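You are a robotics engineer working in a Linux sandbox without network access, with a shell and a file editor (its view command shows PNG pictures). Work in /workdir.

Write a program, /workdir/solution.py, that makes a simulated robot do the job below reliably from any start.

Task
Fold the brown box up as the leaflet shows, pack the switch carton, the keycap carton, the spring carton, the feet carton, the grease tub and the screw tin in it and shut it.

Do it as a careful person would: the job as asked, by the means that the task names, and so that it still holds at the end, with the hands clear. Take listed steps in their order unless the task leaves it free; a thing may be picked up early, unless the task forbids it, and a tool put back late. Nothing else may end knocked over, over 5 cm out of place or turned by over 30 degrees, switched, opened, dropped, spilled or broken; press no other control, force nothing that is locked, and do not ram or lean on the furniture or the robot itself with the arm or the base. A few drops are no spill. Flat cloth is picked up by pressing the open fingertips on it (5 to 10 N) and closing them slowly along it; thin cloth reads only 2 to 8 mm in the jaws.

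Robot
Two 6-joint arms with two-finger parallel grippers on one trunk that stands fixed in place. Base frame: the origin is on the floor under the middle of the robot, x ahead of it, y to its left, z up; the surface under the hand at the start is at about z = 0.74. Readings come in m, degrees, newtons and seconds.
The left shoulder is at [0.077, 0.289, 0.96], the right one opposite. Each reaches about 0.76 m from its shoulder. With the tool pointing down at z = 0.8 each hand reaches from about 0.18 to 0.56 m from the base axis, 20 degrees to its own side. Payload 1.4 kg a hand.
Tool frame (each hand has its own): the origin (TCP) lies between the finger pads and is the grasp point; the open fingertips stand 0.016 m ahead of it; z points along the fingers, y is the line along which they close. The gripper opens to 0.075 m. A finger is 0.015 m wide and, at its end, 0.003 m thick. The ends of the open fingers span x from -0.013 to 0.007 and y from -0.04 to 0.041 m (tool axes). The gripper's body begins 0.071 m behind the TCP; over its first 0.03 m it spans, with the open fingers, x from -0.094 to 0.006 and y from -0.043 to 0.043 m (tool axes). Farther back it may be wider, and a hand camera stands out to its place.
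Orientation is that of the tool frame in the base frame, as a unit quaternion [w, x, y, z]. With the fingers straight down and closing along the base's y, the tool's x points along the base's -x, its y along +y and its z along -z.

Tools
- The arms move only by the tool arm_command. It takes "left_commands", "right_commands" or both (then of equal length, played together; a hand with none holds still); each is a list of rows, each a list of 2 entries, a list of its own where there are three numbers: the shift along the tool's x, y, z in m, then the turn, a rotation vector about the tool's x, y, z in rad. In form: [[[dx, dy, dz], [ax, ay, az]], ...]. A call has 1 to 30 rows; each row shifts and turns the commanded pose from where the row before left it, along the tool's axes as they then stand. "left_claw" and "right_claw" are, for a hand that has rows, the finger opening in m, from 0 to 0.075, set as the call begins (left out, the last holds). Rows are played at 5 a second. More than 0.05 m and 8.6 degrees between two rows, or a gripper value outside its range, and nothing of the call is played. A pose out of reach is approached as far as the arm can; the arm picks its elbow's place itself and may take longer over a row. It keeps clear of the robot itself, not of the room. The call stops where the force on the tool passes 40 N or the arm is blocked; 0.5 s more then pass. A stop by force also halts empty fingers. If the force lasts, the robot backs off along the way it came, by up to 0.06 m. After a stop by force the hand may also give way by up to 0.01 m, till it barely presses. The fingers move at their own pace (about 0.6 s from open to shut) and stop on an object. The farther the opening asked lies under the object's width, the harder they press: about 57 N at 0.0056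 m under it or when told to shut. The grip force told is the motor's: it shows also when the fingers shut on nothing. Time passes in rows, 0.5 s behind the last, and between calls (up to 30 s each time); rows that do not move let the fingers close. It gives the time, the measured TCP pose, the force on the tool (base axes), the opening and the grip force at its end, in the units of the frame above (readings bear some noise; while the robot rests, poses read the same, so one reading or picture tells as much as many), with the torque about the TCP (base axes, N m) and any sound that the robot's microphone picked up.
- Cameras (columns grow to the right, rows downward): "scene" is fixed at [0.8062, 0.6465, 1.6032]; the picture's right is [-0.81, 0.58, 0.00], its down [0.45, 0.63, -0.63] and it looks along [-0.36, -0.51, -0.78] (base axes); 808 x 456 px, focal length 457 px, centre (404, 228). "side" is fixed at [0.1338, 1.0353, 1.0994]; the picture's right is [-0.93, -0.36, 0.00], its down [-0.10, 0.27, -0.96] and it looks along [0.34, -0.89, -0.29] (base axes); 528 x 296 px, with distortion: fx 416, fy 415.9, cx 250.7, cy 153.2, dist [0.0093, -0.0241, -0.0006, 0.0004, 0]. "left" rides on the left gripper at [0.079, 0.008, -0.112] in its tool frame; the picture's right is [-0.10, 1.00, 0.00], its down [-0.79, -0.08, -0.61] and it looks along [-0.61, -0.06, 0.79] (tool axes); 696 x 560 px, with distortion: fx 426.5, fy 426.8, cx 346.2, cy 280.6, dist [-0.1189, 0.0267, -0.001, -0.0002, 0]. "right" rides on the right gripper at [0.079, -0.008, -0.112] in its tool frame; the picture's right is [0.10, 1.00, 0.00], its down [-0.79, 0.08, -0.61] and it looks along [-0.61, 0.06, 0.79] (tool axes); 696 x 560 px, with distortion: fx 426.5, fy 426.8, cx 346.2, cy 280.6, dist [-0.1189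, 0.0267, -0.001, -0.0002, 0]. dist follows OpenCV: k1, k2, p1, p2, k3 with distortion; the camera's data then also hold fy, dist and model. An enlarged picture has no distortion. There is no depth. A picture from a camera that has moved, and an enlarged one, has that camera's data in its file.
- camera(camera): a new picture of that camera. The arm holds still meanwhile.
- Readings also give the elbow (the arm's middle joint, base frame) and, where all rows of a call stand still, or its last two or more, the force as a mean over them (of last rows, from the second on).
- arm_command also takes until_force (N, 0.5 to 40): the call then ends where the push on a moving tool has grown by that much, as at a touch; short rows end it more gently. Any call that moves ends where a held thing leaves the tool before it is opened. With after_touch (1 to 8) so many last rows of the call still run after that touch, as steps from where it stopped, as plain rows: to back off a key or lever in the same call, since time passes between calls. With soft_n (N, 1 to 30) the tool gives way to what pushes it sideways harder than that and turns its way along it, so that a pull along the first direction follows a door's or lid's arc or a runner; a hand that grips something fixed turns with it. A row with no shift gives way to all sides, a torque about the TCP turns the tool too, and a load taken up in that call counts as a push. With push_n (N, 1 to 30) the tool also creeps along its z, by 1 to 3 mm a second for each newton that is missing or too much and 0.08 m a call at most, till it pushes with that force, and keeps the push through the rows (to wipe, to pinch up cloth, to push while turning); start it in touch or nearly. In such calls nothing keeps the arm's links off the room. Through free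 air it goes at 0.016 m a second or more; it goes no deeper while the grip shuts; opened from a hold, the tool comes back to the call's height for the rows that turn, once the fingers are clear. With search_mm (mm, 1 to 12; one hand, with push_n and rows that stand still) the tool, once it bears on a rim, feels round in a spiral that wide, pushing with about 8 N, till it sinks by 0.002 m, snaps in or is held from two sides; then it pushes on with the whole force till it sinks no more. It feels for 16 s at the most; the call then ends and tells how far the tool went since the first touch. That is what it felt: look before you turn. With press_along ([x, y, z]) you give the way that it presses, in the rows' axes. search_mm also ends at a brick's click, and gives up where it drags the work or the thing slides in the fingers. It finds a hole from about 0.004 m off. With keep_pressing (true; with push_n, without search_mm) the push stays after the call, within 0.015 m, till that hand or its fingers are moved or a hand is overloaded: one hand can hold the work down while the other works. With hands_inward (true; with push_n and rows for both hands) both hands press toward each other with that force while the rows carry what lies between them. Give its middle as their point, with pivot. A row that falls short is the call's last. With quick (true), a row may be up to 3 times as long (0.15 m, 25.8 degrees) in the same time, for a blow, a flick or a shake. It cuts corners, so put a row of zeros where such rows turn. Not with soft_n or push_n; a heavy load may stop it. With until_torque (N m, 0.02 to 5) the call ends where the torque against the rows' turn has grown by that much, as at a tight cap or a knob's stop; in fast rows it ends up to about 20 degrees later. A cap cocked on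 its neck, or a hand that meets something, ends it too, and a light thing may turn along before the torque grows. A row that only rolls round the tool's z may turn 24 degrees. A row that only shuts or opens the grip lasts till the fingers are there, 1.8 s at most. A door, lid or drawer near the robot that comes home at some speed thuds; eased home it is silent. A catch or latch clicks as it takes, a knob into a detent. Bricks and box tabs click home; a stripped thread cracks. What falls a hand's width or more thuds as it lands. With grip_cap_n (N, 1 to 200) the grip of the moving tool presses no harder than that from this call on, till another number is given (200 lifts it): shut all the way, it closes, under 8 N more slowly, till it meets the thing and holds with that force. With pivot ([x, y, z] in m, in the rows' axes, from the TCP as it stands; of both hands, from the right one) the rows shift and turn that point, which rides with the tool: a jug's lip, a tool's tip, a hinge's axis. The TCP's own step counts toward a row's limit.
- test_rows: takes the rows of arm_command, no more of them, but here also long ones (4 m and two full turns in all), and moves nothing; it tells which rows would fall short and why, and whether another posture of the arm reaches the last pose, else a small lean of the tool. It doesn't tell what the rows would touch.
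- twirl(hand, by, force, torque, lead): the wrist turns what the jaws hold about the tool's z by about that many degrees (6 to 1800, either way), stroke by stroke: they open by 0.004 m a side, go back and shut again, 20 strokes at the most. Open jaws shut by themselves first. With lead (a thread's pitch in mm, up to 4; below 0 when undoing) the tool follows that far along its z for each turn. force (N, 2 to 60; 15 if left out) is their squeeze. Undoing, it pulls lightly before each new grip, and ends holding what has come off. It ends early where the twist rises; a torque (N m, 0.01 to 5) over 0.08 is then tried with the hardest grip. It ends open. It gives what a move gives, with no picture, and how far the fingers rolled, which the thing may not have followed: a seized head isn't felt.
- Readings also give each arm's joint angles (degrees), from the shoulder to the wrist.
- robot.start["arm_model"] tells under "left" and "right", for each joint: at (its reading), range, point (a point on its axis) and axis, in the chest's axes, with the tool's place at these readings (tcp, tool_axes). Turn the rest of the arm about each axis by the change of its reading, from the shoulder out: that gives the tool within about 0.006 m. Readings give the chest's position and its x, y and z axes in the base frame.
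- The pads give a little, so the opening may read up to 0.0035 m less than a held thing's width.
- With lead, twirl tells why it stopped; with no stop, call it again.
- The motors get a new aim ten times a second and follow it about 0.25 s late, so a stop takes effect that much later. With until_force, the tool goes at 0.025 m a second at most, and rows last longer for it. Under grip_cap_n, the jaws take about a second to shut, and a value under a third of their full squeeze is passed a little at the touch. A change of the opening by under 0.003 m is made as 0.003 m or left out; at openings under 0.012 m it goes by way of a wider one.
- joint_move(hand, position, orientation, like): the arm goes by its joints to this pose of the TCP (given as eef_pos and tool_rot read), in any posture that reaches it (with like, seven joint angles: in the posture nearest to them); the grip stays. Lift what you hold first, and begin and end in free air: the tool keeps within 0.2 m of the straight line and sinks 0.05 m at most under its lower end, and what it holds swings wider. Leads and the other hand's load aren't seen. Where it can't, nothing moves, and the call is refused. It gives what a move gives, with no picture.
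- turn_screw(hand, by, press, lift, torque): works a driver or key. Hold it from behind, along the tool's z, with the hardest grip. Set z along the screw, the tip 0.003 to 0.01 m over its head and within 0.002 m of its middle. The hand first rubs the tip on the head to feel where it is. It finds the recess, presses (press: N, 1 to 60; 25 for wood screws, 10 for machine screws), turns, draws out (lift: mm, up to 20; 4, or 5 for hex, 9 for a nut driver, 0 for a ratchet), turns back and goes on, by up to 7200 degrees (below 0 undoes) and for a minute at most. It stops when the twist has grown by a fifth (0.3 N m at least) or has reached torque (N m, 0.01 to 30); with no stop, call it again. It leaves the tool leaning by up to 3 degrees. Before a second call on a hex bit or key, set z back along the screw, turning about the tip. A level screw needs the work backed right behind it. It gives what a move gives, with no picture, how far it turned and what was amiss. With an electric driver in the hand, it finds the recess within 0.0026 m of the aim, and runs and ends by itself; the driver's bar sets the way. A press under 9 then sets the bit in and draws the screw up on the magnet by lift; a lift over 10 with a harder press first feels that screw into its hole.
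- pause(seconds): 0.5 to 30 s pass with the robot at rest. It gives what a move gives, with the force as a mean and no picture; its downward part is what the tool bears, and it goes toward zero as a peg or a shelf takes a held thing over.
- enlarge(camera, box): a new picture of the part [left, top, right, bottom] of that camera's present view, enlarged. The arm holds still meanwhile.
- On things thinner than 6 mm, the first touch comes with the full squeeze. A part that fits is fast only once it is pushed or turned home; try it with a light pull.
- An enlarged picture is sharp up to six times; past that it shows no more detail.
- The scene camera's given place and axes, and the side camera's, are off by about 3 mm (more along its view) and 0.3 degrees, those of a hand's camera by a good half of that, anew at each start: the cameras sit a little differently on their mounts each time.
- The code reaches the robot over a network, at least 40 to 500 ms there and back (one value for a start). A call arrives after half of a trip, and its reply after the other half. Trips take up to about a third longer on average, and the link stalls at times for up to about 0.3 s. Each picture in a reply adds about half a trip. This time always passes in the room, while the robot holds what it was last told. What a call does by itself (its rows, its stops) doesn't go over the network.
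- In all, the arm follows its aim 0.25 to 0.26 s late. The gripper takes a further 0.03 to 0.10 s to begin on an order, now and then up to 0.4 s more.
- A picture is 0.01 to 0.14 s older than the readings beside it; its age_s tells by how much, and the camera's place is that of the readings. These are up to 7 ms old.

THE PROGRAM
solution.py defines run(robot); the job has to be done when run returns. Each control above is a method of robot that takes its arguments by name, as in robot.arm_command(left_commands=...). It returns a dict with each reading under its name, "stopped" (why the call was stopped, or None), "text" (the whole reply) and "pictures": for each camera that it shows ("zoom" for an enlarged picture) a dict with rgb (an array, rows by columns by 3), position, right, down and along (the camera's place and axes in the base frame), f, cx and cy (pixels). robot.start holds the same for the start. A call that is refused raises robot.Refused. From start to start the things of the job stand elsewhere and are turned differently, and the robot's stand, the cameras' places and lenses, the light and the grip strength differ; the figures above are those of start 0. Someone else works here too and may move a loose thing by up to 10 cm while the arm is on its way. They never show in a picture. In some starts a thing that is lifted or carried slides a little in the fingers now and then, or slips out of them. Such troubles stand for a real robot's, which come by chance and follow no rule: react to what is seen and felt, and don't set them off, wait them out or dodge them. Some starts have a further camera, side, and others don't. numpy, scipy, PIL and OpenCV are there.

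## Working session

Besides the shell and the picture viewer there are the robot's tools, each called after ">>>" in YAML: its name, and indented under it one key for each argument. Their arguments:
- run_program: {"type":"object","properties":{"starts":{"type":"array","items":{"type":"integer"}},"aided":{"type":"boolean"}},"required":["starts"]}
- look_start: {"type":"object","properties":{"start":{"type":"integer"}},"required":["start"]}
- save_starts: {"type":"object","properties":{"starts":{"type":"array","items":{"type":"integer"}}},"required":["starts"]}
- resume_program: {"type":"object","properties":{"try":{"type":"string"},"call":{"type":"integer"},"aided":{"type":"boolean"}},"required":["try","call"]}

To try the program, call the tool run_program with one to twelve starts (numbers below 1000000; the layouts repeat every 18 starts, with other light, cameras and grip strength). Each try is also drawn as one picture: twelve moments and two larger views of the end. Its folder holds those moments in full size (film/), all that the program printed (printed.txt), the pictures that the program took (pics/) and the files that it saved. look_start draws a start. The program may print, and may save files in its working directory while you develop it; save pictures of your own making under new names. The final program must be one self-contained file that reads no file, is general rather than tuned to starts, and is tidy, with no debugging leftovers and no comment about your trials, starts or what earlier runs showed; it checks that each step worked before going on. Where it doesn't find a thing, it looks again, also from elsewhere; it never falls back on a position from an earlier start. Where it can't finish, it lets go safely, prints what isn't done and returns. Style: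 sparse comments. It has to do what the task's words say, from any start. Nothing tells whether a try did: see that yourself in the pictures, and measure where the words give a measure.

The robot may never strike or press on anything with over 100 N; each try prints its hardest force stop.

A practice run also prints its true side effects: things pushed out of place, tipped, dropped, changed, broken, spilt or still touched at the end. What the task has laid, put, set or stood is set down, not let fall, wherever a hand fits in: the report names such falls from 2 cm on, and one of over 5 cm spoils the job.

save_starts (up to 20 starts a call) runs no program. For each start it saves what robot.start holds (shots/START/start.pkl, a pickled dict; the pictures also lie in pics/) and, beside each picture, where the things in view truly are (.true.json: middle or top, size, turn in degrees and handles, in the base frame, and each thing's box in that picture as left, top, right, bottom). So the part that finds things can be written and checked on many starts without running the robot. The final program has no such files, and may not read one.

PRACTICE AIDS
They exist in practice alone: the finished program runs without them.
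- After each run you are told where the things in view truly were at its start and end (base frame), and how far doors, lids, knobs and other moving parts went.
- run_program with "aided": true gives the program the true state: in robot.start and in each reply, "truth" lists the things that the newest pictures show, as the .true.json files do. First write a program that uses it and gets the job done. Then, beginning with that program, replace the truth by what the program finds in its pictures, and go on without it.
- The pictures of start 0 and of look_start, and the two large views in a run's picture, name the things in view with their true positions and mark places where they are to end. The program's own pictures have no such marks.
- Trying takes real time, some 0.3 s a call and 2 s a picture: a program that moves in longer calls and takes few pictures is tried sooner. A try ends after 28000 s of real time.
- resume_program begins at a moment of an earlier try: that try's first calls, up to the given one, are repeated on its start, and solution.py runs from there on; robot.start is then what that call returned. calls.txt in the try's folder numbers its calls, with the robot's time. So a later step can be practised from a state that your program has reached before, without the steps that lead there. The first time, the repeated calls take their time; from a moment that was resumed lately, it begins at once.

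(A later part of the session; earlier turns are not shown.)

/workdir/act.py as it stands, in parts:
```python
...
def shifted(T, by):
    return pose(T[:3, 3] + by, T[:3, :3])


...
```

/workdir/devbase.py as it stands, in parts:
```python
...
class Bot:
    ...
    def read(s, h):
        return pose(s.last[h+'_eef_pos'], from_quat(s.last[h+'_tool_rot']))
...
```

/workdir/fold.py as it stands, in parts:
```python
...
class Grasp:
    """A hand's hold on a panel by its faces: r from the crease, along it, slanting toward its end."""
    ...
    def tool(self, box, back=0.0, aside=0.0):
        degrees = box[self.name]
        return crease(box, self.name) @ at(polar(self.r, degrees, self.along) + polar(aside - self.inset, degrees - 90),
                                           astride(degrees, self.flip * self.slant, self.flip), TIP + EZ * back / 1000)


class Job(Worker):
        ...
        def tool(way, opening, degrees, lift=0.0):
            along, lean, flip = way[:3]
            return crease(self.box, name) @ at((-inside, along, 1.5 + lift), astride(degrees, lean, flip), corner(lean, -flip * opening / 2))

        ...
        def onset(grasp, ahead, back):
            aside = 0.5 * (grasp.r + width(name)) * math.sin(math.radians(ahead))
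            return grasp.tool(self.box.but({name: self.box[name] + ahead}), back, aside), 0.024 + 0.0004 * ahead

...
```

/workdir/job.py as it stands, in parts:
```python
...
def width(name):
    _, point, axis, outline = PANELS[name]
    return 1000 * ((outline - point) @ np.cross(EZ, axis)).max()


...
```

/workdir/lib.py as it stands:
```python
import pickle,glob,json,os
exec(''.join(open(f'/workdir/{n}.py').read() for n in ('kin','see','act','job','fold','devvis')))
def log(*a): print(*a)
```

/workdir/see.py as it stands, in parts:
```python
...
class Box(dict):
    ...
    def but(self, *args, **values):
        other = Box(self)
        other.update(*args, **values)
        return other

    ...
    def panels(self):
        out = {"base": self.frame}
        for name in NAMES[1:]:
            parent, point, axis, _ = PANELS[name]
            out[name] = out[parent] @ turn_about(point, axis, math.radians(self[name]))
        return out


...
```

```bash
cd /workdir && cat fold.py dev.py e14.py mk.sh last.sh d.py
```

```text
# ---------------------------------------------------------------- folding

WALLED = {"near": 90, "far": 90, "front": 90, "rim": 82, "inner": 98, "near front ear": 90, "far front ear": 90}
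PACKING = dict(x=0.42, y=0.105, yaw=12.0)
STATIONS = {"near wing": PACKING, "far wing": dict(x=0.375, y=0.125, yaw=50.0)}


def blend(a, b, u):
    return a.but({key: a[key] + u * (b[key] - a[key]) for key in a})


def tipped(box, degrees):
    """The box tipped about its back crease so that its front rises, or for less than 0 about its front crease."""
    rise = 0.0815 * math.sin(math.radians(abs(degrees)))
    return box.but(roll=-degrees, z=rise, back=box["back"] + max(degrees, 0))


def bent(box, name, by):
    """The box with a panel turned further; creases in a row share the turn."""
    names = lineage(name)[:-1] if name in ("inner", "tuck") else [name]
    return box.but({name: box[name] + by / len(names) for name in names})


class Grasp:
    """A hand's hold on a panel by its faces: r from the crease, along it, slanting toward its end."""

    def __init__(self, name, r, along, slant, flip, inset=0.0):
        self.name, self.r, self.along, self.slant, self.flip, self.inset = name, r, along, slant, flip, inset

    def like(self, box, T, inset):
        """This hold with the hand turned as at pose T."""
        grasps = [Grasp(self.name, self.r, self.along, slant, flip, inset) for slant in range(-30, 31, 5) for flip in (1, -1)]
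        return max(grasps, key=lambda grasp: np.trace(grasp.tool(box)[:3, :3].T @ T[:3, :3]))

    def __repr__(self):
        return str((self.r, self.along, self.slant, self.flip))

    def tool(self, box, back=0.0, aside=0.0):
        degrees = box[self.name]
        return crease(box, self.name) @ at(polar(self.r, degrees, self.along) + polar(aside - self.inset, degrees - 90),
                                           astride(degrees, self.flip * self.slant, self.flip), TIP + EZ * back / 1000)


class Job(Worker):
    def hook(self, name):
        """One fingertip holds the card down by the crease while the other lifts the panel by its edge."""
        rig, rest = self.rig, max(self.box[name], 0.0)
        inside, flat = 7.0, rest < 7
        span = polar(width(name), rest)[0] + inside
        wide = span + 6
        level = 90 - math.degrees((3.2 if flat else 1.0) / wide)

        def tool(way, opening, degrees, lift=0.0):
            along, lean, flip = way[:3]
            return crease(self.box, name) @ at((-inside, along, 1.5 + lift), astride(degrees, lean, flip), corner(lean, -flip * opening / 2))

        clear = polar(width(name), rest)[2] + 25
        options = [(0.2 * abs(way[1]) + 0.02 * abs(way[0]) - 0.4 * way[3], arm, way,
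                    [(tool(way, wide, level, clear), wide / 1000, self.box), (tool(way, wide, level), wide / 1000, self.box),
                     (tool(way, wide + 10, 90 + way[3]), (wide + 10) / 1000, self.box.but({name: rest + way[3]}))])
                   for arm in (self.left, self.right)
                   for way in itertools.product((0, -25, 25, -50, 50), (0, 10, -10, 20, -20, 30), (1, -1),
                                                (22,) if flat else (55, 48, 42, 35, 28, 22))]
        arm, way = self.choose(options, (name, PANELS[name][0], "table"), f"the {name} panel's edge")
        arm.contact = corner(way[1], -way[2] * wide / 2)
        self.travel(arm, tool(way, wide, level, clear), wide / 1000)
        self.look(arm, **{name: 3})
        rig.move(arm, tool(way, wide, level, 7), step=0.015)
        rig.settle(arm)
        rig.move(arm, tool(way, wide, level), step=0.003)
        rig.press(arm, -16 * EZ, 4)
        if flat:
            fingers = (inv(crease(self.box, name)) @ arm.now)[:3, 2]
            level = math.degrees(math.atan2(-fingers[2], -fingers[0])) - 0.1
            rig.move(arm, tool(way, wide, level))
        tilt(self, arm, name)
        rig.play({arm: [tool(way, span, level)] * 7}, {arm: 0.0}, grip_cap_n=5 if flat else 6)
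        shut = 1000 * arm.opening
        arm.contact = corner(way[1], -way[2] * shut / 2)
        if flat or rest > 20:
            rig.grip(arm, (shut - (1.5 if flat else 3)) / 1000, 2, grip_cap_n=200)
        tilt(self, arm, name)
        for turn in (13, way[3]) if flat else way[3:]:
            rig.move(arm, tool(way, shut, 90 + turn), degrees=2.5, push=-13 * EZ)
            if not self.grips(arm):
                break
            self.pause(9)
            tilt(self, arm, name)
            if self.grips(arm):
                self.box[name] = settled(self.box[name], rest + 1.15 * turn, 9)
        loose = min(shut + 16, 1000 * OPEN)
        rig.play({arm: [tool(way, loose, 90 + turn)] * 3}, {arm: loose / 1000}, grip_cap_n=200)
        rig.press(arm, 0 * EZ, 4)
        rig.move(arm, tool(way, loose, 90 + turn, 10), tool(way, loose, 90 + turn / 3, polar(width(name), self.box[name])[2] + 25), step=0.015)
        self.look(arm, **{name: 6})

    def grips(self, arm):
        return arm.opening > 0.001 and self.rig.reply[arm.name + "_grasp_force"] > 0.8

    def pinch(self, grasps, plans, aheads=(0,), arms=None, spots=None, avoid=None, also=()):
        """Takes a panel by its faces, so that one of the plans (cost, states of the box) can follow.

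        grasps holds (cost, grasp); the hand may come at a low panel steeper, by one of aheads (degrees).
        With spots, the other hand first holds the box down at one of them."""
        rig, name = self.rig, grasps[0][1].name

        def onset(grasp, ahead, back):
            aside = 0.5 * (grasp.r + width(name)) * math.sin(math.radians(ahead))
            return grasp.tool(self.box.but({name: self.box[name] + ahead}), back, aside), 0.024 + 0.0004 * ahead

        options = [(cost + more + 0.25 * ahead, arm, (grasp, ahead, plan),
                    [onset(grasp, ahead, back) + (self.box,) for back in (40, 0)] + [(grasp.tool(box), CARD, box) for box in plan])
                   for arm in arms or (self.left, self.right) for cost, grasp in grasps for more, plan in plans for ahead in aheads]
        arm, (grasp, ahead, plan) = self.choose(options, (name,) + also, f"the {name} panel", [] if spots else avoid)
        if spots:
            poses = [onset(grasp, ahead, back)[0] for back in (40, 0)] + [grasp.tool(box, back) for box in plan for back in (0, 45)]
            self.weigh(self.other(arm), spots, 9, arm.hull(poses) + arm.hull())
        arm.contact = TIP
        self.travel(arm, *onset(grasp, ahead, 40))
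        self.look(arm, **{name: 3})
        rig.move(arm, onset(grasp, ahead, 0)[0], step=0.012)
        self.box = bent(self.box, name, ahead)
        shut = grasp.tool(self.box)
        rig.play({arm: line(arm.goal, shut, 0.008) + [shut] * 3}, {arm: 0.0}, grip_cap_n=200)
        state(self, arm)
        if not self.grips(arm):
            raise Trouble(f"the {name} panel was missed")
        return arm, grasp, plan

    def steer(self, holds, box, pushes=None, step=0.01, degrees=4.0):
        """Brings the box to a new state by the pinched panels; holds gives each arm's grasp."""
        n = 2
        for grasp in holds.values():
            ends = [grasp.tool(blend(self.box, box, u)) for u in np.linspace(0, 1, 5)]
            n = max(n, math.ceil(sum(len(line(A, B, step / 10, degrees / 10)) for A, B in zip(ends[:-1], ends[1:])) / 10))
        states = [blend(self.box, box, (i + 1) / n) for i in range(n)]
        self.rig.play({arm: list(map(grasp.tool, states)) for arm, grasp in holds.items()}, {}, pushes)
        self.box = Box(box)

    def release(self, arm, grasp):
        self.rig.press(arm, 0 * EZ, 2)
        self.rig.grip(arm, 0.026 + 0.002 * grasp.inset)
        self.withdraw(arm)

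    def side(self, name, place):
        """Raises a side wall; once it is held, the blank is also drawn to its place."""
        for _ in range(10):
            rest = self.box[name]
            if rest > 87.5:
                return
            if rest > 28:
                grasps = [(0.2 * abs(slant) + 0.02 * abs(along), Grasp(name, 31, along, slant, flip))
                          for along in (0, -40, 40) for slant in (0, 10, -10, 20, -20, 30, -30) for flip in (1, -1)]
                upright = self.box.but({name: 90})
                plans = [(0.5 * (135 - to), [upright, upright.but(place), upright.but(place, **{name: to})]) for to in (135, 130, 125)]
                try:
                    arm, grasp, plan = self.pinch(grasps, plans, (5, 15, 25, 32) if rest < 70 else (0,))
                except Trouble as e:
                    log(e)
                else:
                    self.steer({arm: grasp}, plan[0], {arm: -4 * EZ})
                    if place:
                        self.rig.press(arm, 0 * EZ)
                        self.steer({arm: grasp}, plan[1], step=0.006, degrees=2)
                        self.look()
                    self.crimp(arm, grasp, plan[2][name], 154)
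                    self.look(arm, **{name: 6})
                    continue
            self.hook(name)
        raise Trouble(f"the {name} side won't stay up")

    def carry(self, place, names=("near", "far"), arms=None):
        """Draws the box to a place by one of its walls."""
        for name in names:
            grasps = [(0.1 * abs(slant) + 0.05 * abs(along), Grasp(name, 33, along, slant, flip))
                      for along in (0, -30, 30) for slant in (0, 15, -15, 30, -30) for flip in (1, -1)]
            try:
                arm, grasp, _ = self.pinch(grasps, [(0, [blend(self.box, self.box.but(place), u) for u in (0.5, 1)])], arms=arms)
                break
            except Trouble:
                if name == names[-1]:
                    raise
        self.steer({arm: grasp}, self.box.but(place), step=0.006, degrees=2)
        self.release(arm, grasp)
        self.look(arm)

    def ear(self, name):
        """Bends an ear well past square, so that it springs back to square."""
        side = PANELS[name][0]
        up = np.sign(crease(self.box, name)[2, 1])
        grasps = [(0.2 * abs(lean), Grasp(name, r, 8 * up, -up * (90 + lean), flip))
                  for r in (38, 33) for lean in (0, 10, -10, -20, -30) for flip in (1, -1)]
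        plans = [(1.5 * (152 - to), [self.box.but({name: a}) for a in (30, 60, 90, 120, to)]) for to in (152, 148, 144, 140)]
        across = 1 if side == "near" else -1
        spots = [("inner", across * x, -172) for x in (75, 40, 0)]
        arm, grasp, plan = self.pinch(grasps, plans, arms=[self.left], spots=spots)
        rest, to = self.box[name], plan[-1][name]
        self.steer({arm: grasp}, self.box.but({name: to}), degrees=3)
        snap(self, 'to'); state(self, arm)
        self.pause(18)
        self.steer({arm: grasp}, self.box.but({name: settled(rest, to, 99)}), degrees=6)
        self.release(arm, grasp)
        self.look(arm, **{name: 8, side: 3})

    def ears(self):
        for side, ends in (("near", ("front", "back")), ("far", ("front", "back"))):
            self.rest(self.left)
            for end in ends:
                self.ear(f"{side} {end} ear")
        self.rest(self.right)

    def wall_grasps(self, name):
        return [(0.1 * abs(slant) + 0.05 * abs(along), Grasp(name, 33, along, slant, flip))
                for along in (0, -30, 30) for slant in (0, 15, -15, 30, -30) for flip in (1, -1)]

    def front(self):
        """One hand tips the box so that the other can take the flat front by its faces and raise it."""
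        rig, left, right, flat = self.rig, self.left, self.right, self.box
        back = np.sign(crease(flat, "near")[:3, 1] @ flat.frame[:3, 1])
        grasps = [(0.2 * (20 - slant), Grasp("near", 33, 40 * back, -slant * back, flip)) for slant in (20, 10, 0) for flip in (1, -1)]
        _, side, (raised, _) = self.pinch(grasps, [(0, [tipped(flat, 14), flat.but(PACKING)])], arms=[left])
        self.steer({left: side}, raised, {left: 1.0 * EZ}, degrees=2)
        self.look(roll=3, pitch=2, z=0.004, front=2, back=3)
        flat = flat.but({key: self.box[key] for key in ("x", "y", "yaw")})
        grasps = [(0.1 * abs(slant) + 0.05 * abs(along), Grasp("inner", 30, along, slant, flip))
                  for along in (0, -20, 20, -40, 40) for slant in (0, 15, -15, 30, -30) for flip in (1, -1)]
        plans = [(-1.0 * less, [flat.but(front=40, rim=3, inner=7), flat.but(front=90, inner=less)]) for less in (0, -6, -12, -18)]
        _, grasp, (half, up) = self.pinch(grasps, plans, (20, 27, 34), [right])
        snap(self, 'pinched', size=0.4)
        right.contact = TIP + 0.037 * EZ
        self.steer({left: side, right: grasp}, half, {left: -12 * EZ, right: 3 * half.panels()["front"][:3, 2]})
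        snap(self, 'half', size=0.4); state(self, left); state(self, right)
        for u in np.minimum(np.arange(1, 33) / 18, 1):
            box = blend(half, up, u)
            rig.track(right, grasp.tool(box), [(box.panels()["front"][:3, 2], 0, 7)])
            if u in (0.5,): snap(self, 'on', size=0.4); state(self, left); state(self, right)
        self.box = up
        snap(self, 'held', size=0.4); state(self, left); state(self, right)
        self.steer({right: grasp}, up.but(front=settled(0, 90, 99)), {right: 0 * EZ, left: -12 * EZ})
        right.contact = TIP
        self.release(right, grasp)
        self.rest(right)
        rig.press(left, 0 * EZ, 4)
        self.steer({left: side}, self.box.but(PACKING), step=0.006, degrees=2)
        self.release(left, side)
        self.rest(left)
        self.look(front=8, rim=3, inner=8)

    def roll(self):
        """A finger rolls the inner wall over the ears, with the other finger behind the front wall."""
        rig, arm = self.rig, self.right

        def begin():
            return self.box["front"] + self.box["rim"] + self.box["inner"]

        def shape(slope):
            front, rim = (np.interp(slope, (min(begin(), 114), 115, 165, 180, 225, 270), values) for values in (
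                (self.box["front"], 90, 90, 86, 88, 90), (self.box["rim"], 14, 58, 70, 85, 90)))
            return self.box.but(front=front, rim=rim, inner=slope - front - rim)

        def hand(slope):
            return [np.interp(slope, (50, 130, 180, 200, 225, 240), values) for values in (
                (42, 30, 22, 18, 7, 0), (27, 27, 29, 30, 35, 39), (0.01, 0.05, 0.05, 0.045, 0.037, 0.031))]

        def tool(way, slope, back=0.0):
            (along, slant, flip), (lean, r, opening), box = way, hand(slope), shape(slope)
            point = polar(r, box["inner"], along) + polar(1.5 + back, box["inner"] - 90)
            R = box.frame[:3, :3] @ rot(EX, lean) @ rot(EY, slant) @ frame(-EZ, flip * EY)
            return at(1000 * apply(crease(box, "inner"), point / 1000), R, TIP + EY * flip * opening / 2)

        options = [(0.1 * abs(way[1]) + 0.05 * abs(way[0]), arm, way,
                    [(tool(way, slope), hand(slope)[2], shape(slope)) for slope in (begin(), 115, 165, 200, 240)])
                   for way in itertools.product((0, -15, 15, 30), (0, -10, 10, -20), (1, -1))]
        way = self.choose(options, ("front", "rim", "inner", "near front ear", "far front ear"), "the inner wall")[1]
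        self.travel(arm, tool(way, begin(), 20) @ pose(-0.02 * EZ), hand(begin())[2])
        self.look(arm, front=3, rim=3, inner=3)
        rig.move(arm, tool(way, begin(), 12), tool(way, begin(), 4), step=0.008)
        inward = self.box.frame[:3, 1]
        for slope in np.r_[np.arange(begin() + 5, 163, 5.5), np.arange(165, 241, 3.75)]:
            least, most = (np.interp(slope, (130, 160, 175, 230), values) for values in ((0, 0, -2, -2), (2, 1, 0, 1)))
            arm.contact = TIP + EY * way[2] * arm.opening / 2
            rig.track(arm, tool(way, slope), [(inward, least, most), (EZ, -8 if slope < 222 else -3, 2)], hand(slope)[2])
            if slope in (165, 195, 225, 240): state(self, arm); snap(self, f'{slope:.0f}', (0, -70, 30), 0.25)
        self.box = shape(270)
        return Grasp("front", 17, way[0] * crease(self.box, "front")[:3, 1] @ self.box.frame[:3, 0], 0, 1).like(self.box, arm.goal, 3.5)

    def lock(self, grasp):
        """Squeezes the inner wall over the base, then lets it sink till its tabs click into their slots."""
        rig, arm = self.rig, self.right
        arm.contact, rig.clicks = TIP, 0
        for pull in (3, 6, 9):
            rig.play({arm: [grasp.tool(self.box, 0, -9)] * 2}, pushes={arm: pull * EZ})
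            rig.play({arm: [grasp.tool(self.box, 0, -4)] + [grasp.tool(self.box)] * 4}, {arm: 0.0}, grip_cap_n=200)
            state(self, arm); snap(self, 'squeezed', (0, -70, 30), 0.25)
            if arm.opening < 0.0125:
                break
            rig.grip(arm, 0.028)
        for _ in range(3):
            rig.press(arm, 0 * EZ)
            rig.grip(arm, 0.0, 6, grip_cap_n=10)
            rig.press(arm, -18 * EZ, 4)
            rig.grip(arm, 0.0, 2, grip_cap_n=200)
            state(self, arm); snap(self, 'down', (0, -70, 30), 0.25)
            if rig.clicks >= 2:
                break
        rig.press(arm, 0 * EZ, 4)
        self.box.update(WALLED)
        self.locked = set(WALLED)
        return rig.clicks >= 2

    def back(self, hold):
        """One hand tips the box by its front wall, so that the other can take the flat lid by its tuck and raise it."""
        rig, left, right, flat = self.rig, self.left, self.right, self.box
        self.steer({right: hold}, tipped(flat, -16), {right: -2 * EZ}, degrees=2)
        self.look(roll=3, pitch=2, z=0.004, back=3, lid=3, tuck=3)
        flat = flat.but({key: self.box[key] for key in ("x", "y", "yaw")})
        grasps = [(0.1 * abs(slant) + 0.05 * abs(along), Grasp("tuck", 24, along, slant, flip))
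                  for along in (0, -25, 25, -50, 50) for slant in (0, 15, -15, 30, -30, 45, -45) for flip in (1, -1)]
        plans = [(90 - to, [flat.but(back=35, lid=8, tuck=6), flat.but(back=to, lid=12, tuck=8), flat.but(back=42, lid=to - 22, tuck=4)])
                 for to in (88, 82, 76)]
        _, grasp, (half, up, bowed) = self.pinch(grasps, plans, (10, 17, 24, 31), [left], avoid=right.hull([right.goal, hold.tool(flat)]))
        self.steer({left: grasp, right: hold}, half, {right: -10 * EZ, left: half.panels()["back"][:3, :3] @ (0, 1.5, 0.8)})
        self.steer({left: grasp}, up, {left: up.panels()["back"][:3, :3] @ (0, 2, 0.7)})
        self.pause(14)
        snap(self, 'up', (0, 100, 50), 0.5); state(self, left); state(self, right)
        self.steer({left: grasp}, bowed, {left: bowed.panels()["lid"][:3, :3] @ (0, -3, 0.8)})
        self.pause(14)
        snap(self, 'bowed', (0, 100, 50), 0.5); state(self, left); state(self, right)
        self.steer({left: grasp}, up.but(back=settled(0, up["back"], 99) - 10, lid=settled(0, bowed["lid"], 99) - 3, tuck=2), {left: 0 * EZ})
        self.release(left, grasp)
        self.rest(left)
        self.look(back=8, lid=8, tuck=4)
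        snap(self, 'free', (0, 100, 50), 0.5)

    def bend(self, name, grasps, least, angles, aheads=(0,), yields=(), **more):
        """Bends a standing panel far over, so that it springs back to least degrees or more."""
        for _ in range(4):
            rest = self.box[name]
            if rest >= least:
                return
            plans = [(0.6 * (angles[0] - to), [self.box.but(yields if a > 125 else (), **{name: a}) for a in np.linspace(max(rest, aheads[-1]), to, 5)])
                     for to in angles if KEEP * to - SAG > rest + 1]
            arm, grasp, plan = self.pinch(grasps, plans, aheads, [self.left], **more)
            to = plan[-1][name]
            self.steer({arm: grasp}, self.box.but({name: to}), degrees=3)
            snap(self, f'{name} {to}', 1000 * apply(inv(self.box.frame), arm.now[:3, 3]), 0.3); state(self, arm)
            self.pause(18)
            self.steer({arm: grasp}, self.box.but({name: settled(rest, to, 99)}), degrees=6)
            self.release(arm, grasp)
            self.look(arm, **{name: 8})
        if self.box[name] < least - 4:
            raise Trouble(f"the {name} won't stay folded")

    def hold_front(self, states):
        """The right hand takes the box by its double front wall, so that it can bring it to these states."""
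        grasps = [(0.1 * abs(slant) + 0.02 * abs(along), Grasp("front", 22, along, slant, flip, 3.5))
                  for along in (0, -20, 20, -40, 40) for slant in (0, 10, -10, 20, -20, 30, -30) for flip in (1, -1)]
        return self.pinch(grasps, [(0, states)], arms=[self.right], also=("rim", "inner", "near front ear", "far front ear"))[1]

    def wing(self, name, hold):
        self.rig.press(self.right, 0 * EZ)
        self.steer({self.right: hold}, self.box.but(STATIONS[name]), step=0.006, degrees=2)
        self.rig.press(self.right, -10 * EZ)
        self.look()
        top = np.sign(crease(self.box, name)[:3, 1] @ self.box.panels()["lid"][:3, 1])
        grasps = [(0.3 * abs(slant - 75), Grasp(name, 37, 65 * top, -slant * top, top)) for slant in range(65, 101, 5)]
        self.bend(name, grasps, 92, (165, 160, 155), (0, 15, 30, 45, 55), dict(tuck=-30), also=("lid", "tuck"))

    def tuck(self):
        grasps = [(0.1 * abs(slant) + 0.05 * abs(along), Grasp("tuck", 26, along, slant, flip))
                  for along in (0, -25, 25) for slant in (0, 15, -15, 30, -30) for flip in (1, -1)]
        self.bend("tuck", grasps, 56, (112, 106, 100))


import pickle, os
LOG = open('log.txt', 'w')
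def log(*a):
    print(*[x.round(2) if isinstance(x, np.ndarray) else round(x, 4) if isinstance(x, float) else x for x in a], file=LOG, flush=True)
_call = Rig.call
def _counted(self, control, **k):
    self.calls = getattr(self, 'calls', 0) + 1
    r = _call(self, control, **k)
    if 'truth' in r: self.truth = r['truth']
    if r.get('text'):
        for l in r['text'].split('\n'):
            if not l.startswith(('left_', 'right_', 'chest', 'clock', 'left joints', 'right joints', 'taken')) and 'times; it has' not in l: log('   TEXT', self.calls, l)
    return r
Rig.call = _counted
def _plain(o):
    if isinstance(o, Box): return ('Box', dict(o))
    if isinstance(o, View): return ('View', {k: v for k, v in o.__dict__.items() if k not in ('light',)})
    if isinstance(o, Arm): return ('Arm', o.name)
    if isinstance(o, Grasp): return ('Grasp', (o.name, o.r, o.along, o.slant, o.flip, o.inset))
    return ('raw', o)
def save(job, name):
    d = dict(calls=job.rig.calls, start=job.start0,
             arms={n: {k: v for k, v in a.__dict__.items() if k != 'chain'} for n, a in job.rig.arms.items()},
             fixed={n: v.T for n, v in job.rig.fixed.items()},
             job={k: _plain(v) for k, v in job.__dict__.items() if k not in ('rig', 'left', 'right', 'start0')})
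    pickle.dump(d, open(f'ck_{name}.pkl', 'wb')); log('CHECKPOINT', name, 'call', job.rig.calls)
def begin(robot):
    if not RESUME:
        job = Job(robot); job.start0 = {k: v for k, v in robot.start.items()}; job.rig.calls = 0
        return job
    d = pickle.load(open(f'/workdir/runs/{RESUME[0]}/ck_{RESUME[1]}.pkl', 'rb'))
    class Fake:
        start = d['start']
    job = Job(Fake); job.rig.robot = robot; job.start0 = d['start']; job.rig.calls = d['calls']
    for n, a in job.rig.arms.items(): a.__dict__.update(d['arms'][n])
    for n, T in d['fixed'].items(): job.rig.fixed[n].T = T
    for k, (kind, v) in d['job'].items(): setattr(job, k, Box(v) if kind == 'Box' else job.rig.arms[v] if kind == 'Arm' else Grasp(*v) if kind == 'Grasp' else v)
    return job
SHOTS = []
def snap(job, label, around=(0, 0, 30), size=0.25, cams=('scene',), truth=True):
    for c in cams:
        v = job.rig.picture(c, apply(job.box.frame, np.array(around) / 1000), size) if c not in OTHER else job.rig.picture(c)
        SHOTS.append((label, v.rgb))
    msg = ''
    if truth and getattr(job.rig, 'truth', None):
        try:
            tb = true_box(job.rig.truth); b = [t for t in job.rig.truth if t['name'] == 'brown box'][0]
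            msg = f"x {tb['x']:.4f} y {tb['y']:.4f} yaw {tb['yaw']:.1f} z {b['centre'][2]} tilt {b.get('tilt')} " + ' '.join(f'{k}={tb[k]:.0f}' for k in tb.known if abs(tb[k]) > 0.5)
            job.tb = tb
        except Exception as e: msg = repr(e)
    log(f'[{len(SHOTS) - 1}]', label, '|', short(msg))
def short(m):
    for a in ('near', 'far'):
        for b in ('front', 'back'): m = m.replace(f'{a} {b} ear', a[0] + b[0] + 'e')
    return m
def state(job, arm):
    Bi = inv(job.box.frame)
    log('    ', arm.name, 'tip', (1000 * apply(Bi @ arm.now, arm.contact)).round(1), 'lag', (1000 * Bi[:3, :3] @ (apply(arm.now, arm.contact) - apply(arm.goal, arm.contact))).round(1), 'push', (Bi[:3, :3] @ arm.push).round(1), 'F', (Bi[:3, :3] @ arm.force).round(1), 'open', round(1000 * arm.opening, 1), 'grip', (job.rig.reply or {}).get(arm.name + '_grasp_force'))
def finish(cols=3, width=540):
    if SHOTS:
        ims = [cv2.resize(s[1], None, fx=width / s[1].shape[1], fy=width / s[1].shape[1], interpolation=cv2.INTER_AREA) if s[1].shape[1] / s[1].shape[0] > 1.5 else cv2.resize(s[1][:440], (int(width * 0.564 * 696 / 440), int(width * 0.564)), interpolation=cv2.INTER_AREA) for s in SHOTS]
        for k in range(0, len(ims), 12):
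            tile(ims[k:k + 12], f'sheet{k // 12}.png', cols, 1.0, [f'{i} {s[0]}' for i, s in enumerate(SHOTS)][k:k + 12])
        for i, s in enumerate(SHOTS): Image.fromarray(s[1]).save(f'shot{i}.jpg', quality=90)
def run(robot):
    import traceback
    job = begin(robot)
    try:
        experiment(job)
    except Exception:
        log(traceback.format_exc()[-900:]); print('FAILED')
    finally:
        finish()
def check(job, views, report, free, arm):
    msg = ''
    if getattr(job.rig, 'truth', None):
        try:
            tb = true_box(job.rig.truth); b = job.box
            msg = f"err {1000*(b['x']-tb['x']):.1f} {1000*(b['y']-tb['y']):.1f} {b['yaw']-tb['yaw']:.1f} " + ' '.join(f"{k}={b[k]:.0f}/{tb[k]:.0f}" if k in tb.known else f"{k}={b[k]:.0f}/?" for k in NAMES[1:] if k in free or (k in tb.known and abs(b[k] - tb[k]) > 4))
        except Exception as e: msg = repr(e)
    else: msg = ' '.join(f"{k}={job.box[k]:.3g}" for k in free)
    fx = (1000 * (apply(arm.fix, arm.now[:3, 3]) - arm.now[:3, 3])).round(1) if arm else ''
    log('look', job.rig.calls, ' '.join(f'{share(r):.2f}/{int(r[1].sum())}' for r in report), fx, short(msg))
    if KEEPVIEWS:
        pickle.dump(dict(views=[dict(rgb=cv2.imencode('.jpg', v.rgb, [1, 95])[1], T=v.T, f=v.f, centre=v.centre, dist=v.dist, hidden=cv2.imencode('.png', v.hidden)[1]) for v in views], box=dict(job.box), free=free, truth=getattr(job.rig, 'truth', None)), open(f'look{job.rig.calls}.pkl', 'wb'))
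KEEPVIEWS = True
def tilt(job, arm, name):
    T = inv(crease(job.box, name)) @ arm.now; w = arm.opening / 2
    tips = sorted([1000 * apply(T, TIP + [0, s * w, 0]) for s in (1, -1)], key=lambda p: p[0])
    log('      in', tips[0][[0, 2]].round(1), 'out', tips[1][[0, 2]].round(1), 'open', round(2000 * w, 1), 'grip', job.rig.reply[arm.name + '_grasp_force'], 'F', arm.force)
def experiment(job):
    job.rig.press(job.right,0*EZ)
    job.steer({job.right: job.hold}, job.box.but(x=0.39,y=0.11,yaw=5), step=0.006, degrees=2)
    job.release(job.right, job.hold)
    job.hold=job.hold_front([job.box.but(p) for p in STATIONS.values()])
    job.wing('near wing',job.hold); job.rest(job.left); save(job,'near')
    job.wing('far wing',job.hold); job.rest(job.left); job.look(); snap(job,'end',(0,100,80),0.4); save(job,'wings')
#!/bin/bash
# usage: mk.sh exp.py [run checkpoint]
cd /workdir
if [ -n "$2" ]; then R="('$2','$3')"; grep -h "CHECKPOINT $3 " runs/$2/log.txt; else R=None; fi
(cat kin.py see.py act.py job.py fold.py devvis.py dev.py; echo "RESUME=$R"; cat $1) > solution.py
python3 -m py_compile solution.py
#!/bin/bash
d=$(ls -d /workdir/runs/* | tail -1); echo $d; cp $d/sheet0.png /workdir/sheet0.png 2>/dev/null; cp $d/sheet1.png /workdir/sheet1.png 2>/dev/null; cp $d/sheet2.png /workdir/sheet2.png 2>/dev/null; tail -${1:-70} $d/log.txt | cut -c1-${2:-220}
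from dry import *
exec(open(sys.argv[1]).read())
job=load(sys.argv[2],sys.argv[3])
try: experiment(job)
except Trouble as e: print('TROUBLE',e)
```

```bash
cd /workdir && ls runs | tail -5; cat runs/044_start4/log.txt | cut -c1-220 | tail -30; python3 v.py 044_start4 710; cat dry.py; cat v.py
```

```text
040_start4
041_start4
042_start4
043_start4
044_start4
choose the front panel right ((22, -40, 10, -1), 0, [{'x': 0.42, 'y': -5.7 of 12
look 700 0.73/228 0.49/84 [ 1.  -1.5  0.6] err 4.4 -7.9 -0.9 front=90/90
     right tip [-39.8 -78.1  20.4] lag [ 0.2 -0.1 -1.6] push [0. 0. 0.] F [-0.8 -1.2  0.2] open 8.6 grip 60.1
look 706 0.65/218  err 4.7 -7.8 -1.1 
choose the near wing panel left ((37, np.float64(-65.0), np.float64(75.0 12.4 of 30
look 710 0.69/152 0.52/153 [-0.  -0.2  1.5] err 4.3 -7.7 -1.1 near wing=2/0
     left tip [-123.1  154.5  148.4] lag [-0.8 -1.3 -4.5] push [0. 0. 0.] F [-0.9  0.7 -0.4] open 0.0 grip 45.8
Traceback (most recent call last):
  File "solution.py", line 1683, in run
    experiment(job)
    ~~~~~~~~~~^^^^^
  File "solution.py", line 1711, in experiment
    job.wing('near wing',job.hold); job.rest(job.left); save(job,'near')
    ~~~~~~~~^^^^^^^^^^^^^^^^^^^^^^
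  File "solution.py", line 1571, in wing
    self.bend(name, grasps, 92, (165, 160, 155), (0, 15, 30, 45, 55), dict(tuck=-30), also=("lid", "tuck"))
    ~~~~~~~~~^^^^^^^^^^^^^^^^^^^^^^^^^^^^^^^^^^^^^^^^^^^^^^^^^^^^^^^^^^^^^^^^^^^^^^^^^^^^^^^^^^^^^^^^^^^^^^
  File "solution.py", line 1547, in bend
    arm, grasp, plan = self.pinch(grasps, plans, aheads, [self.left], **more)
                       ~~~~~~~~~~^^^^^^^^^^^^^^^^^^^^^^^^^^^^^^^^^^^^^^^^^^^^
  File "solution.py", line 1331, in pinch
    raise Trouble(f"the {name} panel was missed")
<run_path>.Trouble: the near wing panel was missed

import pickle,time,sys
exec(''.join(open(f'/workdir/{n}.py').read() for n in ('kin','see','act','job','fold','devvis')))
QUIET=False
def log(*a):
    if not QUIET: print(*[str(x).replace('np.float64','').replace('np.int64','')[:70] for x in a])
def snap(*a,**k): pass
state=tilt=check=save=snap
def _send(self,aims,claws,**o):
    for a,c in claws.items(): a.claw=c; a.opening=max(c,0.002)
    for a in aims: a.q=a.want.copy(); a.told=aims[a][-1]
Rig.send=_send
def _swing(self,arm,T): arm.q=arm.plan([T])[0]; arm.restart(); arm.adrift=False
Rig.swing=_swing
Rig.call=lambda self,*a,**k: None
Job.look=lambda self,*a,**k: None
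Job.grips=lambda self,arm: True
_s=pickle.load(open('/workdir/shots/4/start.pkl','rb'))
def fresh(box,seed=None):
    class R: start=_s
    job=Job(R); job.box=box
    for a in (job.left,job.right):
        if seed is not None: a.zero=np.radians(np.random.default_rng(seed+(a is job.left)*999).normal(size=6)*[0.5,0.8,1,1.5,1,1.5])
        job.rig.swing(a,job.home(a))
    return job
EARS={n:89 for n in NAMES if n.endswith(' ear')}
def load(run,name):
    d=pickle.load(open(f'/workdir/runs/{run}/ck_{name}.pkl','rb'))
    class Fake: start=d['start']
    job=Job(Fake)
    for n,a in job.rig.arms.items(): a.__dict__.update(d['arms'][n])
    for k,(kind,v) in d['job'].items(): setattr(job,k,Box(v) if kind=='Box' else job.rig.arms[v] if kind=='Arm' else Grasp(*v) if kind=='Grasp' else v)
    return job
WHY=['body/table','fingers/table','bones/table','far','platform','stock','card/body','card/bones','card/fingers','self','oh/hand','oh/bones','ob/hand','ob/bones']
_choose=Worker.choose
def _verbose(self,options,touched,what,avoid=None):
    try: return _choose(self,options,touched,what,avoid)
    except Trouble:
        if QUIET: raise
        rows=[]
        for cost,arm,way,keys in options:
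            rooms=[arm.room(arm.joints(T)) for T,_,_ in keys]
            rows.append((-min(rooms),len(rows),arm,way,keys,rooms))
        for _,_,arm,way,keys,rooms in sorted(rows)[:8]:
            g=[]
            for T,o,b in keys:
                v=self.gap(arm,arm.joints(T),o,b,touched,avoid); g.append(f'{1000*v:.0f}'+(':'+WHY[self.why] if v<0.006 else ''))
            print('   ',arm.name,str(way)[:50].replace('np.float64',''),np.round(rooms).astype(int),' '.join(g))
        raise
Worker.choose=_verbose
Rig.clicks=2
def _lock(self,grasp,_l=Job.lock):
    _l(self,grasp); return True
Job.lock=_lock

_route=Worker.route
def _timed(self,arm,goal,opening):
    t=time.time(); p=_route(self,arm,goal,opening)
    if not QUIET: print('      route',arm.name,len(p),'rows, direct',len(stride(arm.want,goal,0.028)),round(time.time()-t,1),'s')
    return p
Worker.route=_timed
import sys
from lib import *
def loadlook(run,n):
    d=pickle.load(open(f'/workdir/runs/{run}/look{n}.pkl','rb')); views=[]
    for v in d['views']:
        V=View.__new__(View); V.rgb=cv2.imdecode(v['rgb'],1); V.T=v['T']; V.f=v['f']; V.centre=v['centre']; V.dist=v['dist']; V.hidden=cv2.imdecode(v['hidden'],0)
        V.size=np.array(V.rgb.shape[1::-1]); V.light=cv2.GaussianBlur(np.log(V.rgb.astype(np.float32)+12),(0,0),0.7); views.append(V)
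    return views,Box(d['box']),d
if __name__=='__main__':
    ims=[]
    for n in sys.argv[2:]:
        views,box,d=loadlook(sys.argv[1],n); ims+=[overlay(v,box) for v in views]
    tile(ims,'tmp.png',2,0.9)
```

View /workdir/tmp.png

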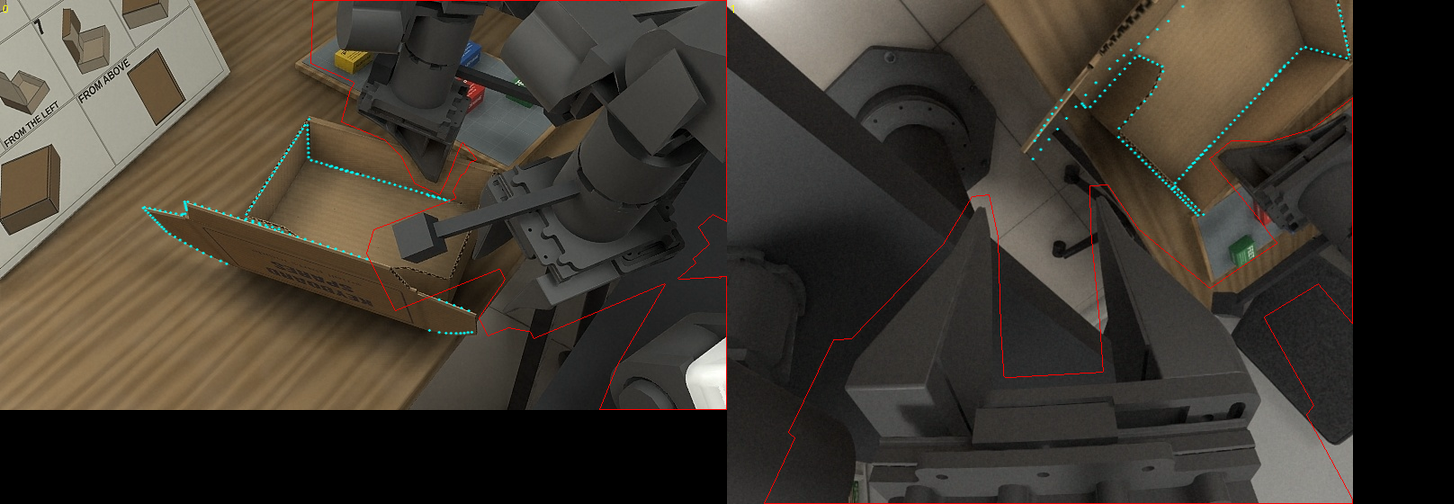

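```bash
cd /workdir && python3 - <<'E'
s=open('fold.py').read()
old=s[s.index("        def onset(grasp, ahead, back):"):s.index("        options = [(cost + more + 0.25 * ahead")]
new='''        def onset(grasp, ahead, back):
            turned, sine = self.box.but({name: self.box[name] + ahead}), math.sin(math.radians(ahead))
            if abs(grasp.slant) > 50:
                return shifted(grasp.tool(turned, back), -self.box.panels()[name][:3, 2] * grasp.r * sine / 1000), 0.024 + 0.0004 * ahead
            return grasp.tool(turned, back, 0.5 * (grasp.r + width(name)) * sine), 0.024 + 0.0004 * ahead

'''
s=s.replace(old,new)
s=s.replace("Grasp(name, 37, 65 * top, -slant * top, top)","Grasp(name, 36, 62 * top, -slant * top, top)").replace("92, (165, 160, 155), (0, 15, 30, 45, 55)","86, (160, 155, 150), (0, 15, 30, 38, 45)")
open('fold.py','w').write(s)
E
python3 d.py e14.py 042_start4 back 2>&1 | tail -20; grep -h -A12 "near wing" runs/043_start4/log.txt | cut -c1-200 | head -30; ./mk.sh e14.py 042_start4 back
```

```text
choose the front panel right ((22, -40, 10, -1), 0, [{'x': 0.42, 'y': -5.7 of 12
      route right 13 rows, direct 7 0.3 s
choose the near wing panel left ((36, (-62.0), (70.0 10.1 of 36
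      route left 43 rows, direct 39 2.2 s
      route left 40 rows, direct 37 0.7 s
choose the far wing panel left ((36, (62.0), (-75.0 -2.2 of 120
      route left 20 rows, direct 19 0.3 s
      route left 33 rows, direct 31 0.8 s
<run_path>.Trouble: no hand gets at the near wing panel

CHECKPOINT back call 692
```

>>> resume_program:
  try: "042_start4"
  call: 692
  aided: true

```text
start 4: the program ran to its end; ended at 1327 s after 55 calls; force stops 0; side effects: parcel front is still touched; parcel inner is still touched; picture: runs/045_start4/film.png
truly, at the start (base frame, m): brown box middle [0.457, 0.197, 0.741], turned -11.0 degrees; switch carton middle [0.389, -0.084, 0.762], turned -93.0 degrees; brown box inside top [0.457, 0.199, 0.743], turned -11.0 degrees; keycap carton middle [0.479, -0.169, 0.763], turned -93.0 degrees; spring carton middle [0.579, -0.095, 0.761], turned -93.0 degrees; feet carton middle [0.384, -0.164, 0.761], turned -93.0 degrees; grease tub middle [0.484, -0.089, 0.762], turned -93.0 degrees; screw tin middle [0.574, -0.175, 0.761], turned -93.0 degrees; brown box left front ear middle [0.311, 0.115, 0.741], turned to -0.0 degrees (shut 90.0, open 0.0); brown box left side middle [0.331, 0.221, 0.741], turned to 0.0 degrees (shut 90.0, open 0.0); brown box front wall middle [0.437, 0.091, 0.741], turned to -0.0 degrees (shut 90.0, open 0.0); brown box wall top middle [0.431, 0.061, 0.741], turned to -0.0 degrees (shut 90.0, open 0.0); brown box inner wall middle [0.426, 0.032, 0.741], turned to -0.0 degrees (shut 90.0, open 0.0); brown box left back ear middle [0.351, 0.326, 0.741], turned to 0.0 degrees (shut 90.0, open 0.0); brown box back wall middle [0.477, 0.303, 0.741], turned to -0.0 degrees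 (shut 90.0, open 0.0); brown box right front ear middle [0.563, 0.068, 0.741], turned to -0.0 degrees (shut 90.0, open 0.0)
truly, at the end (base frame, m): brown box middle [0.371, 0.132, 0.741], turned 51.0 degrees; switch carton middle [0.437, -0.103, 0.762], turned -95.0 degrees; brown box inside top [0.37, 0.133, 0.743], turned 51.0 degrees; keycap carton middle [0.479, -0.169, 0.763], turned -93.0 degrees; spring carton middle [0.579, -0.095, 0.761], turned -93.0 degrees; feet carton middle [0.384, -0.164, 0.761], turned -93.0 degrees; grease tub middle [0.484, -0.089, 0.762], turned -93.0 degrees; brown box left front ear middle [0.388, 0.027, 0.767], turned to 89.6 degrees (shut 90.0, open 0.0); brown box inner wall middle [0.43, 0.086, 0.769], turned to 98.4 degrees (shut 90.0, open 0.0); brown box front wall middle [0.435, 0.081, 0.768], turned to 89.6 degrees (shut 90.0, open 0.0); brown box wall top middle [0.432, 0.084, 0.795], turned to 82.0 degrees (shut 90.0, open 0.0); brown box left side middle [0.308, 0.053, 0.768], turned to 91.0 degrees (shut 90.0, open 0.0); brown box right front ear middle [0.478, 0.14, 0.769], turned to 89.6 degrees (shut 90.0, open 0.0); brown box left back ear middle [0.265, 0.125, 0.768], turned to 90.0 degrees (shut 90.0, open 0.0); brown box right side middle [0.435, 0.212, 0.768], turned to 88.8 degrees (shut 90.0, open 0.0); brown box back wall middle [0.291, 0.196, 0.759], turned to 39.6 degrees (shut 90.0, open 0.0)
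truly, parts that move: brown box left front ear turns from 90 (shut) to 0 (open) degrees: -0 at the start, -0 to 89.6 on the way, 89.6 at the end; brown box left side turns from 90 (shut) to 0 (open) degrees: 0 at the start, 0 to 91.3 on the way, 91 at the end; brown box front wall turns from 90 (shut) to 0 (open) degrees: -0 at the start, -0 to 89.8 on the way, 89.6 at the end; brown box wall top turns from 90 (shut) to 0 (open) degrees: -0 at the start, -0 to 82.2 on the way, 82 at the end; brown box inner wall turns from 90 (shut) to 0 (open) degrees: -0 at the start, -0 to 98.5 on the way, 98.4 at the end; brown box left back ear turns from 90 (shut) to 0 (open) degrees: 0 at the start, 0 to 90.1 on the way, 90 at the end; brown box back wall turns from 90 (shut) to 0 (open) degrees: -0 at the start, -0 to 39.6 on the way, 39.6 at the end; brown box right front ear turns from 90 (shut) to 0 (open) degrees: -0 at the start, -0 to 89.6 on the way, 89.6 at the end
```

```bash
cd /workdir && ./last.sh 40
```

```text
/workdir/runs/045_start4
choose the front panel right ((22, -40, 10, -1), 0, [{'x': 0.42, 'y': -5.7 of 12
astray {'near back ear': 10}
look 700 0.71/229 0.53/79 [ 0.8 -1.9  0.9] err 4.3 -7.9 -0.9 front=89/90 nbe=99/90
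     right tip [-38.5 -77.8  21.6] lag [ 1.5  0.5 -0.4] push [0. 0. 0.] F [-1.1 -1.1  1. ] open 8.7 grip 60.1
look 706 0.63/217  err 3.8 -8.0 -0.9 nbe=99/90
choose the near wing panel left ((36, np.float64(-62.0), np.float64(70.0 11.8 of 18
astray {'near back ear': 10}
look 710 0.67/148 0.54/151 [-0.6 -0.2  1.6] err 4.4 -7.6 -1.1 near wing=0/0
     left tip [-123.   157.8  145.3] lag [ 2.3  0.4 -3.3] push [0. 0. 0.] F [0.1 1.2 0. ] open 2.0 grip 60.4
[0] near wing 150.0 | x 0.4137 y 0.1192 yaw 13.2 z 0.742 tilt 0 nfe=90 inner=98 front=90 rim=82 near wing=149 tuck=-2 lid=27 near=91
     left tip [-70.  161.9 146.3] lag [-4.2  0.7 -0.3] push [0. 0. 0.] F [-0.9  0.6  0.3] open 1.9 grip 60.2
look 722 0.72/173 0.59/192 [ 1.3 -0.5  0.7] err 4.6 -7.9 -0.9 near wing=88/89
CHECKPOINT near call 724
astray {'near wing': 10}
look 728 0.65/225  err 2.4 -8.6 -0.9 
choose the far wing panel left ((36, np.float64(62.0), np.float64(-75.0 -2.2 of 115
look 731 0.65/65 0.49/77 [1.7 0.1 0.3] err 2.4 -8.9 -0.9 far wing=1/0
     left tip [131.4 173.2 135.6] lag [-1.6 -3.4 -3.1] push [0. 0. 0.] F [ 0.5 -0.1  1.2] open 1.9 grip 59.5
[1] far wing 160.0 | x 0.3712 y 0.1321 yaw 51.4 z 0.742 tilt 0 nfe=90 inner=98 front=90 rim=82 far wing=158 tuck=-16 lid=22 near=91
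     left tip [ 64.  164.3 140. ] lag [ 0.8 -1.9 -4. ] push [0. 0. 0.] F [ 2.3  0.  -0.5] open 1.9 grip 59.9
look 743 0.72/179 0.56/192 [-0.3 -0.5  1.8] err 4.0 -10.2 -0.9 far wing=96/94
look 746 0.65/243  err 2.8 -9.2 -0.8 
[2] end | x 0.3711 y 0.1324 yaw 51.5 z 0.741 tilt 0 nfe=90 inner=98 front=90 rim=82 near=91 ffe=90 nbe=90 far=89
CHECKPOINT wings call 747
```

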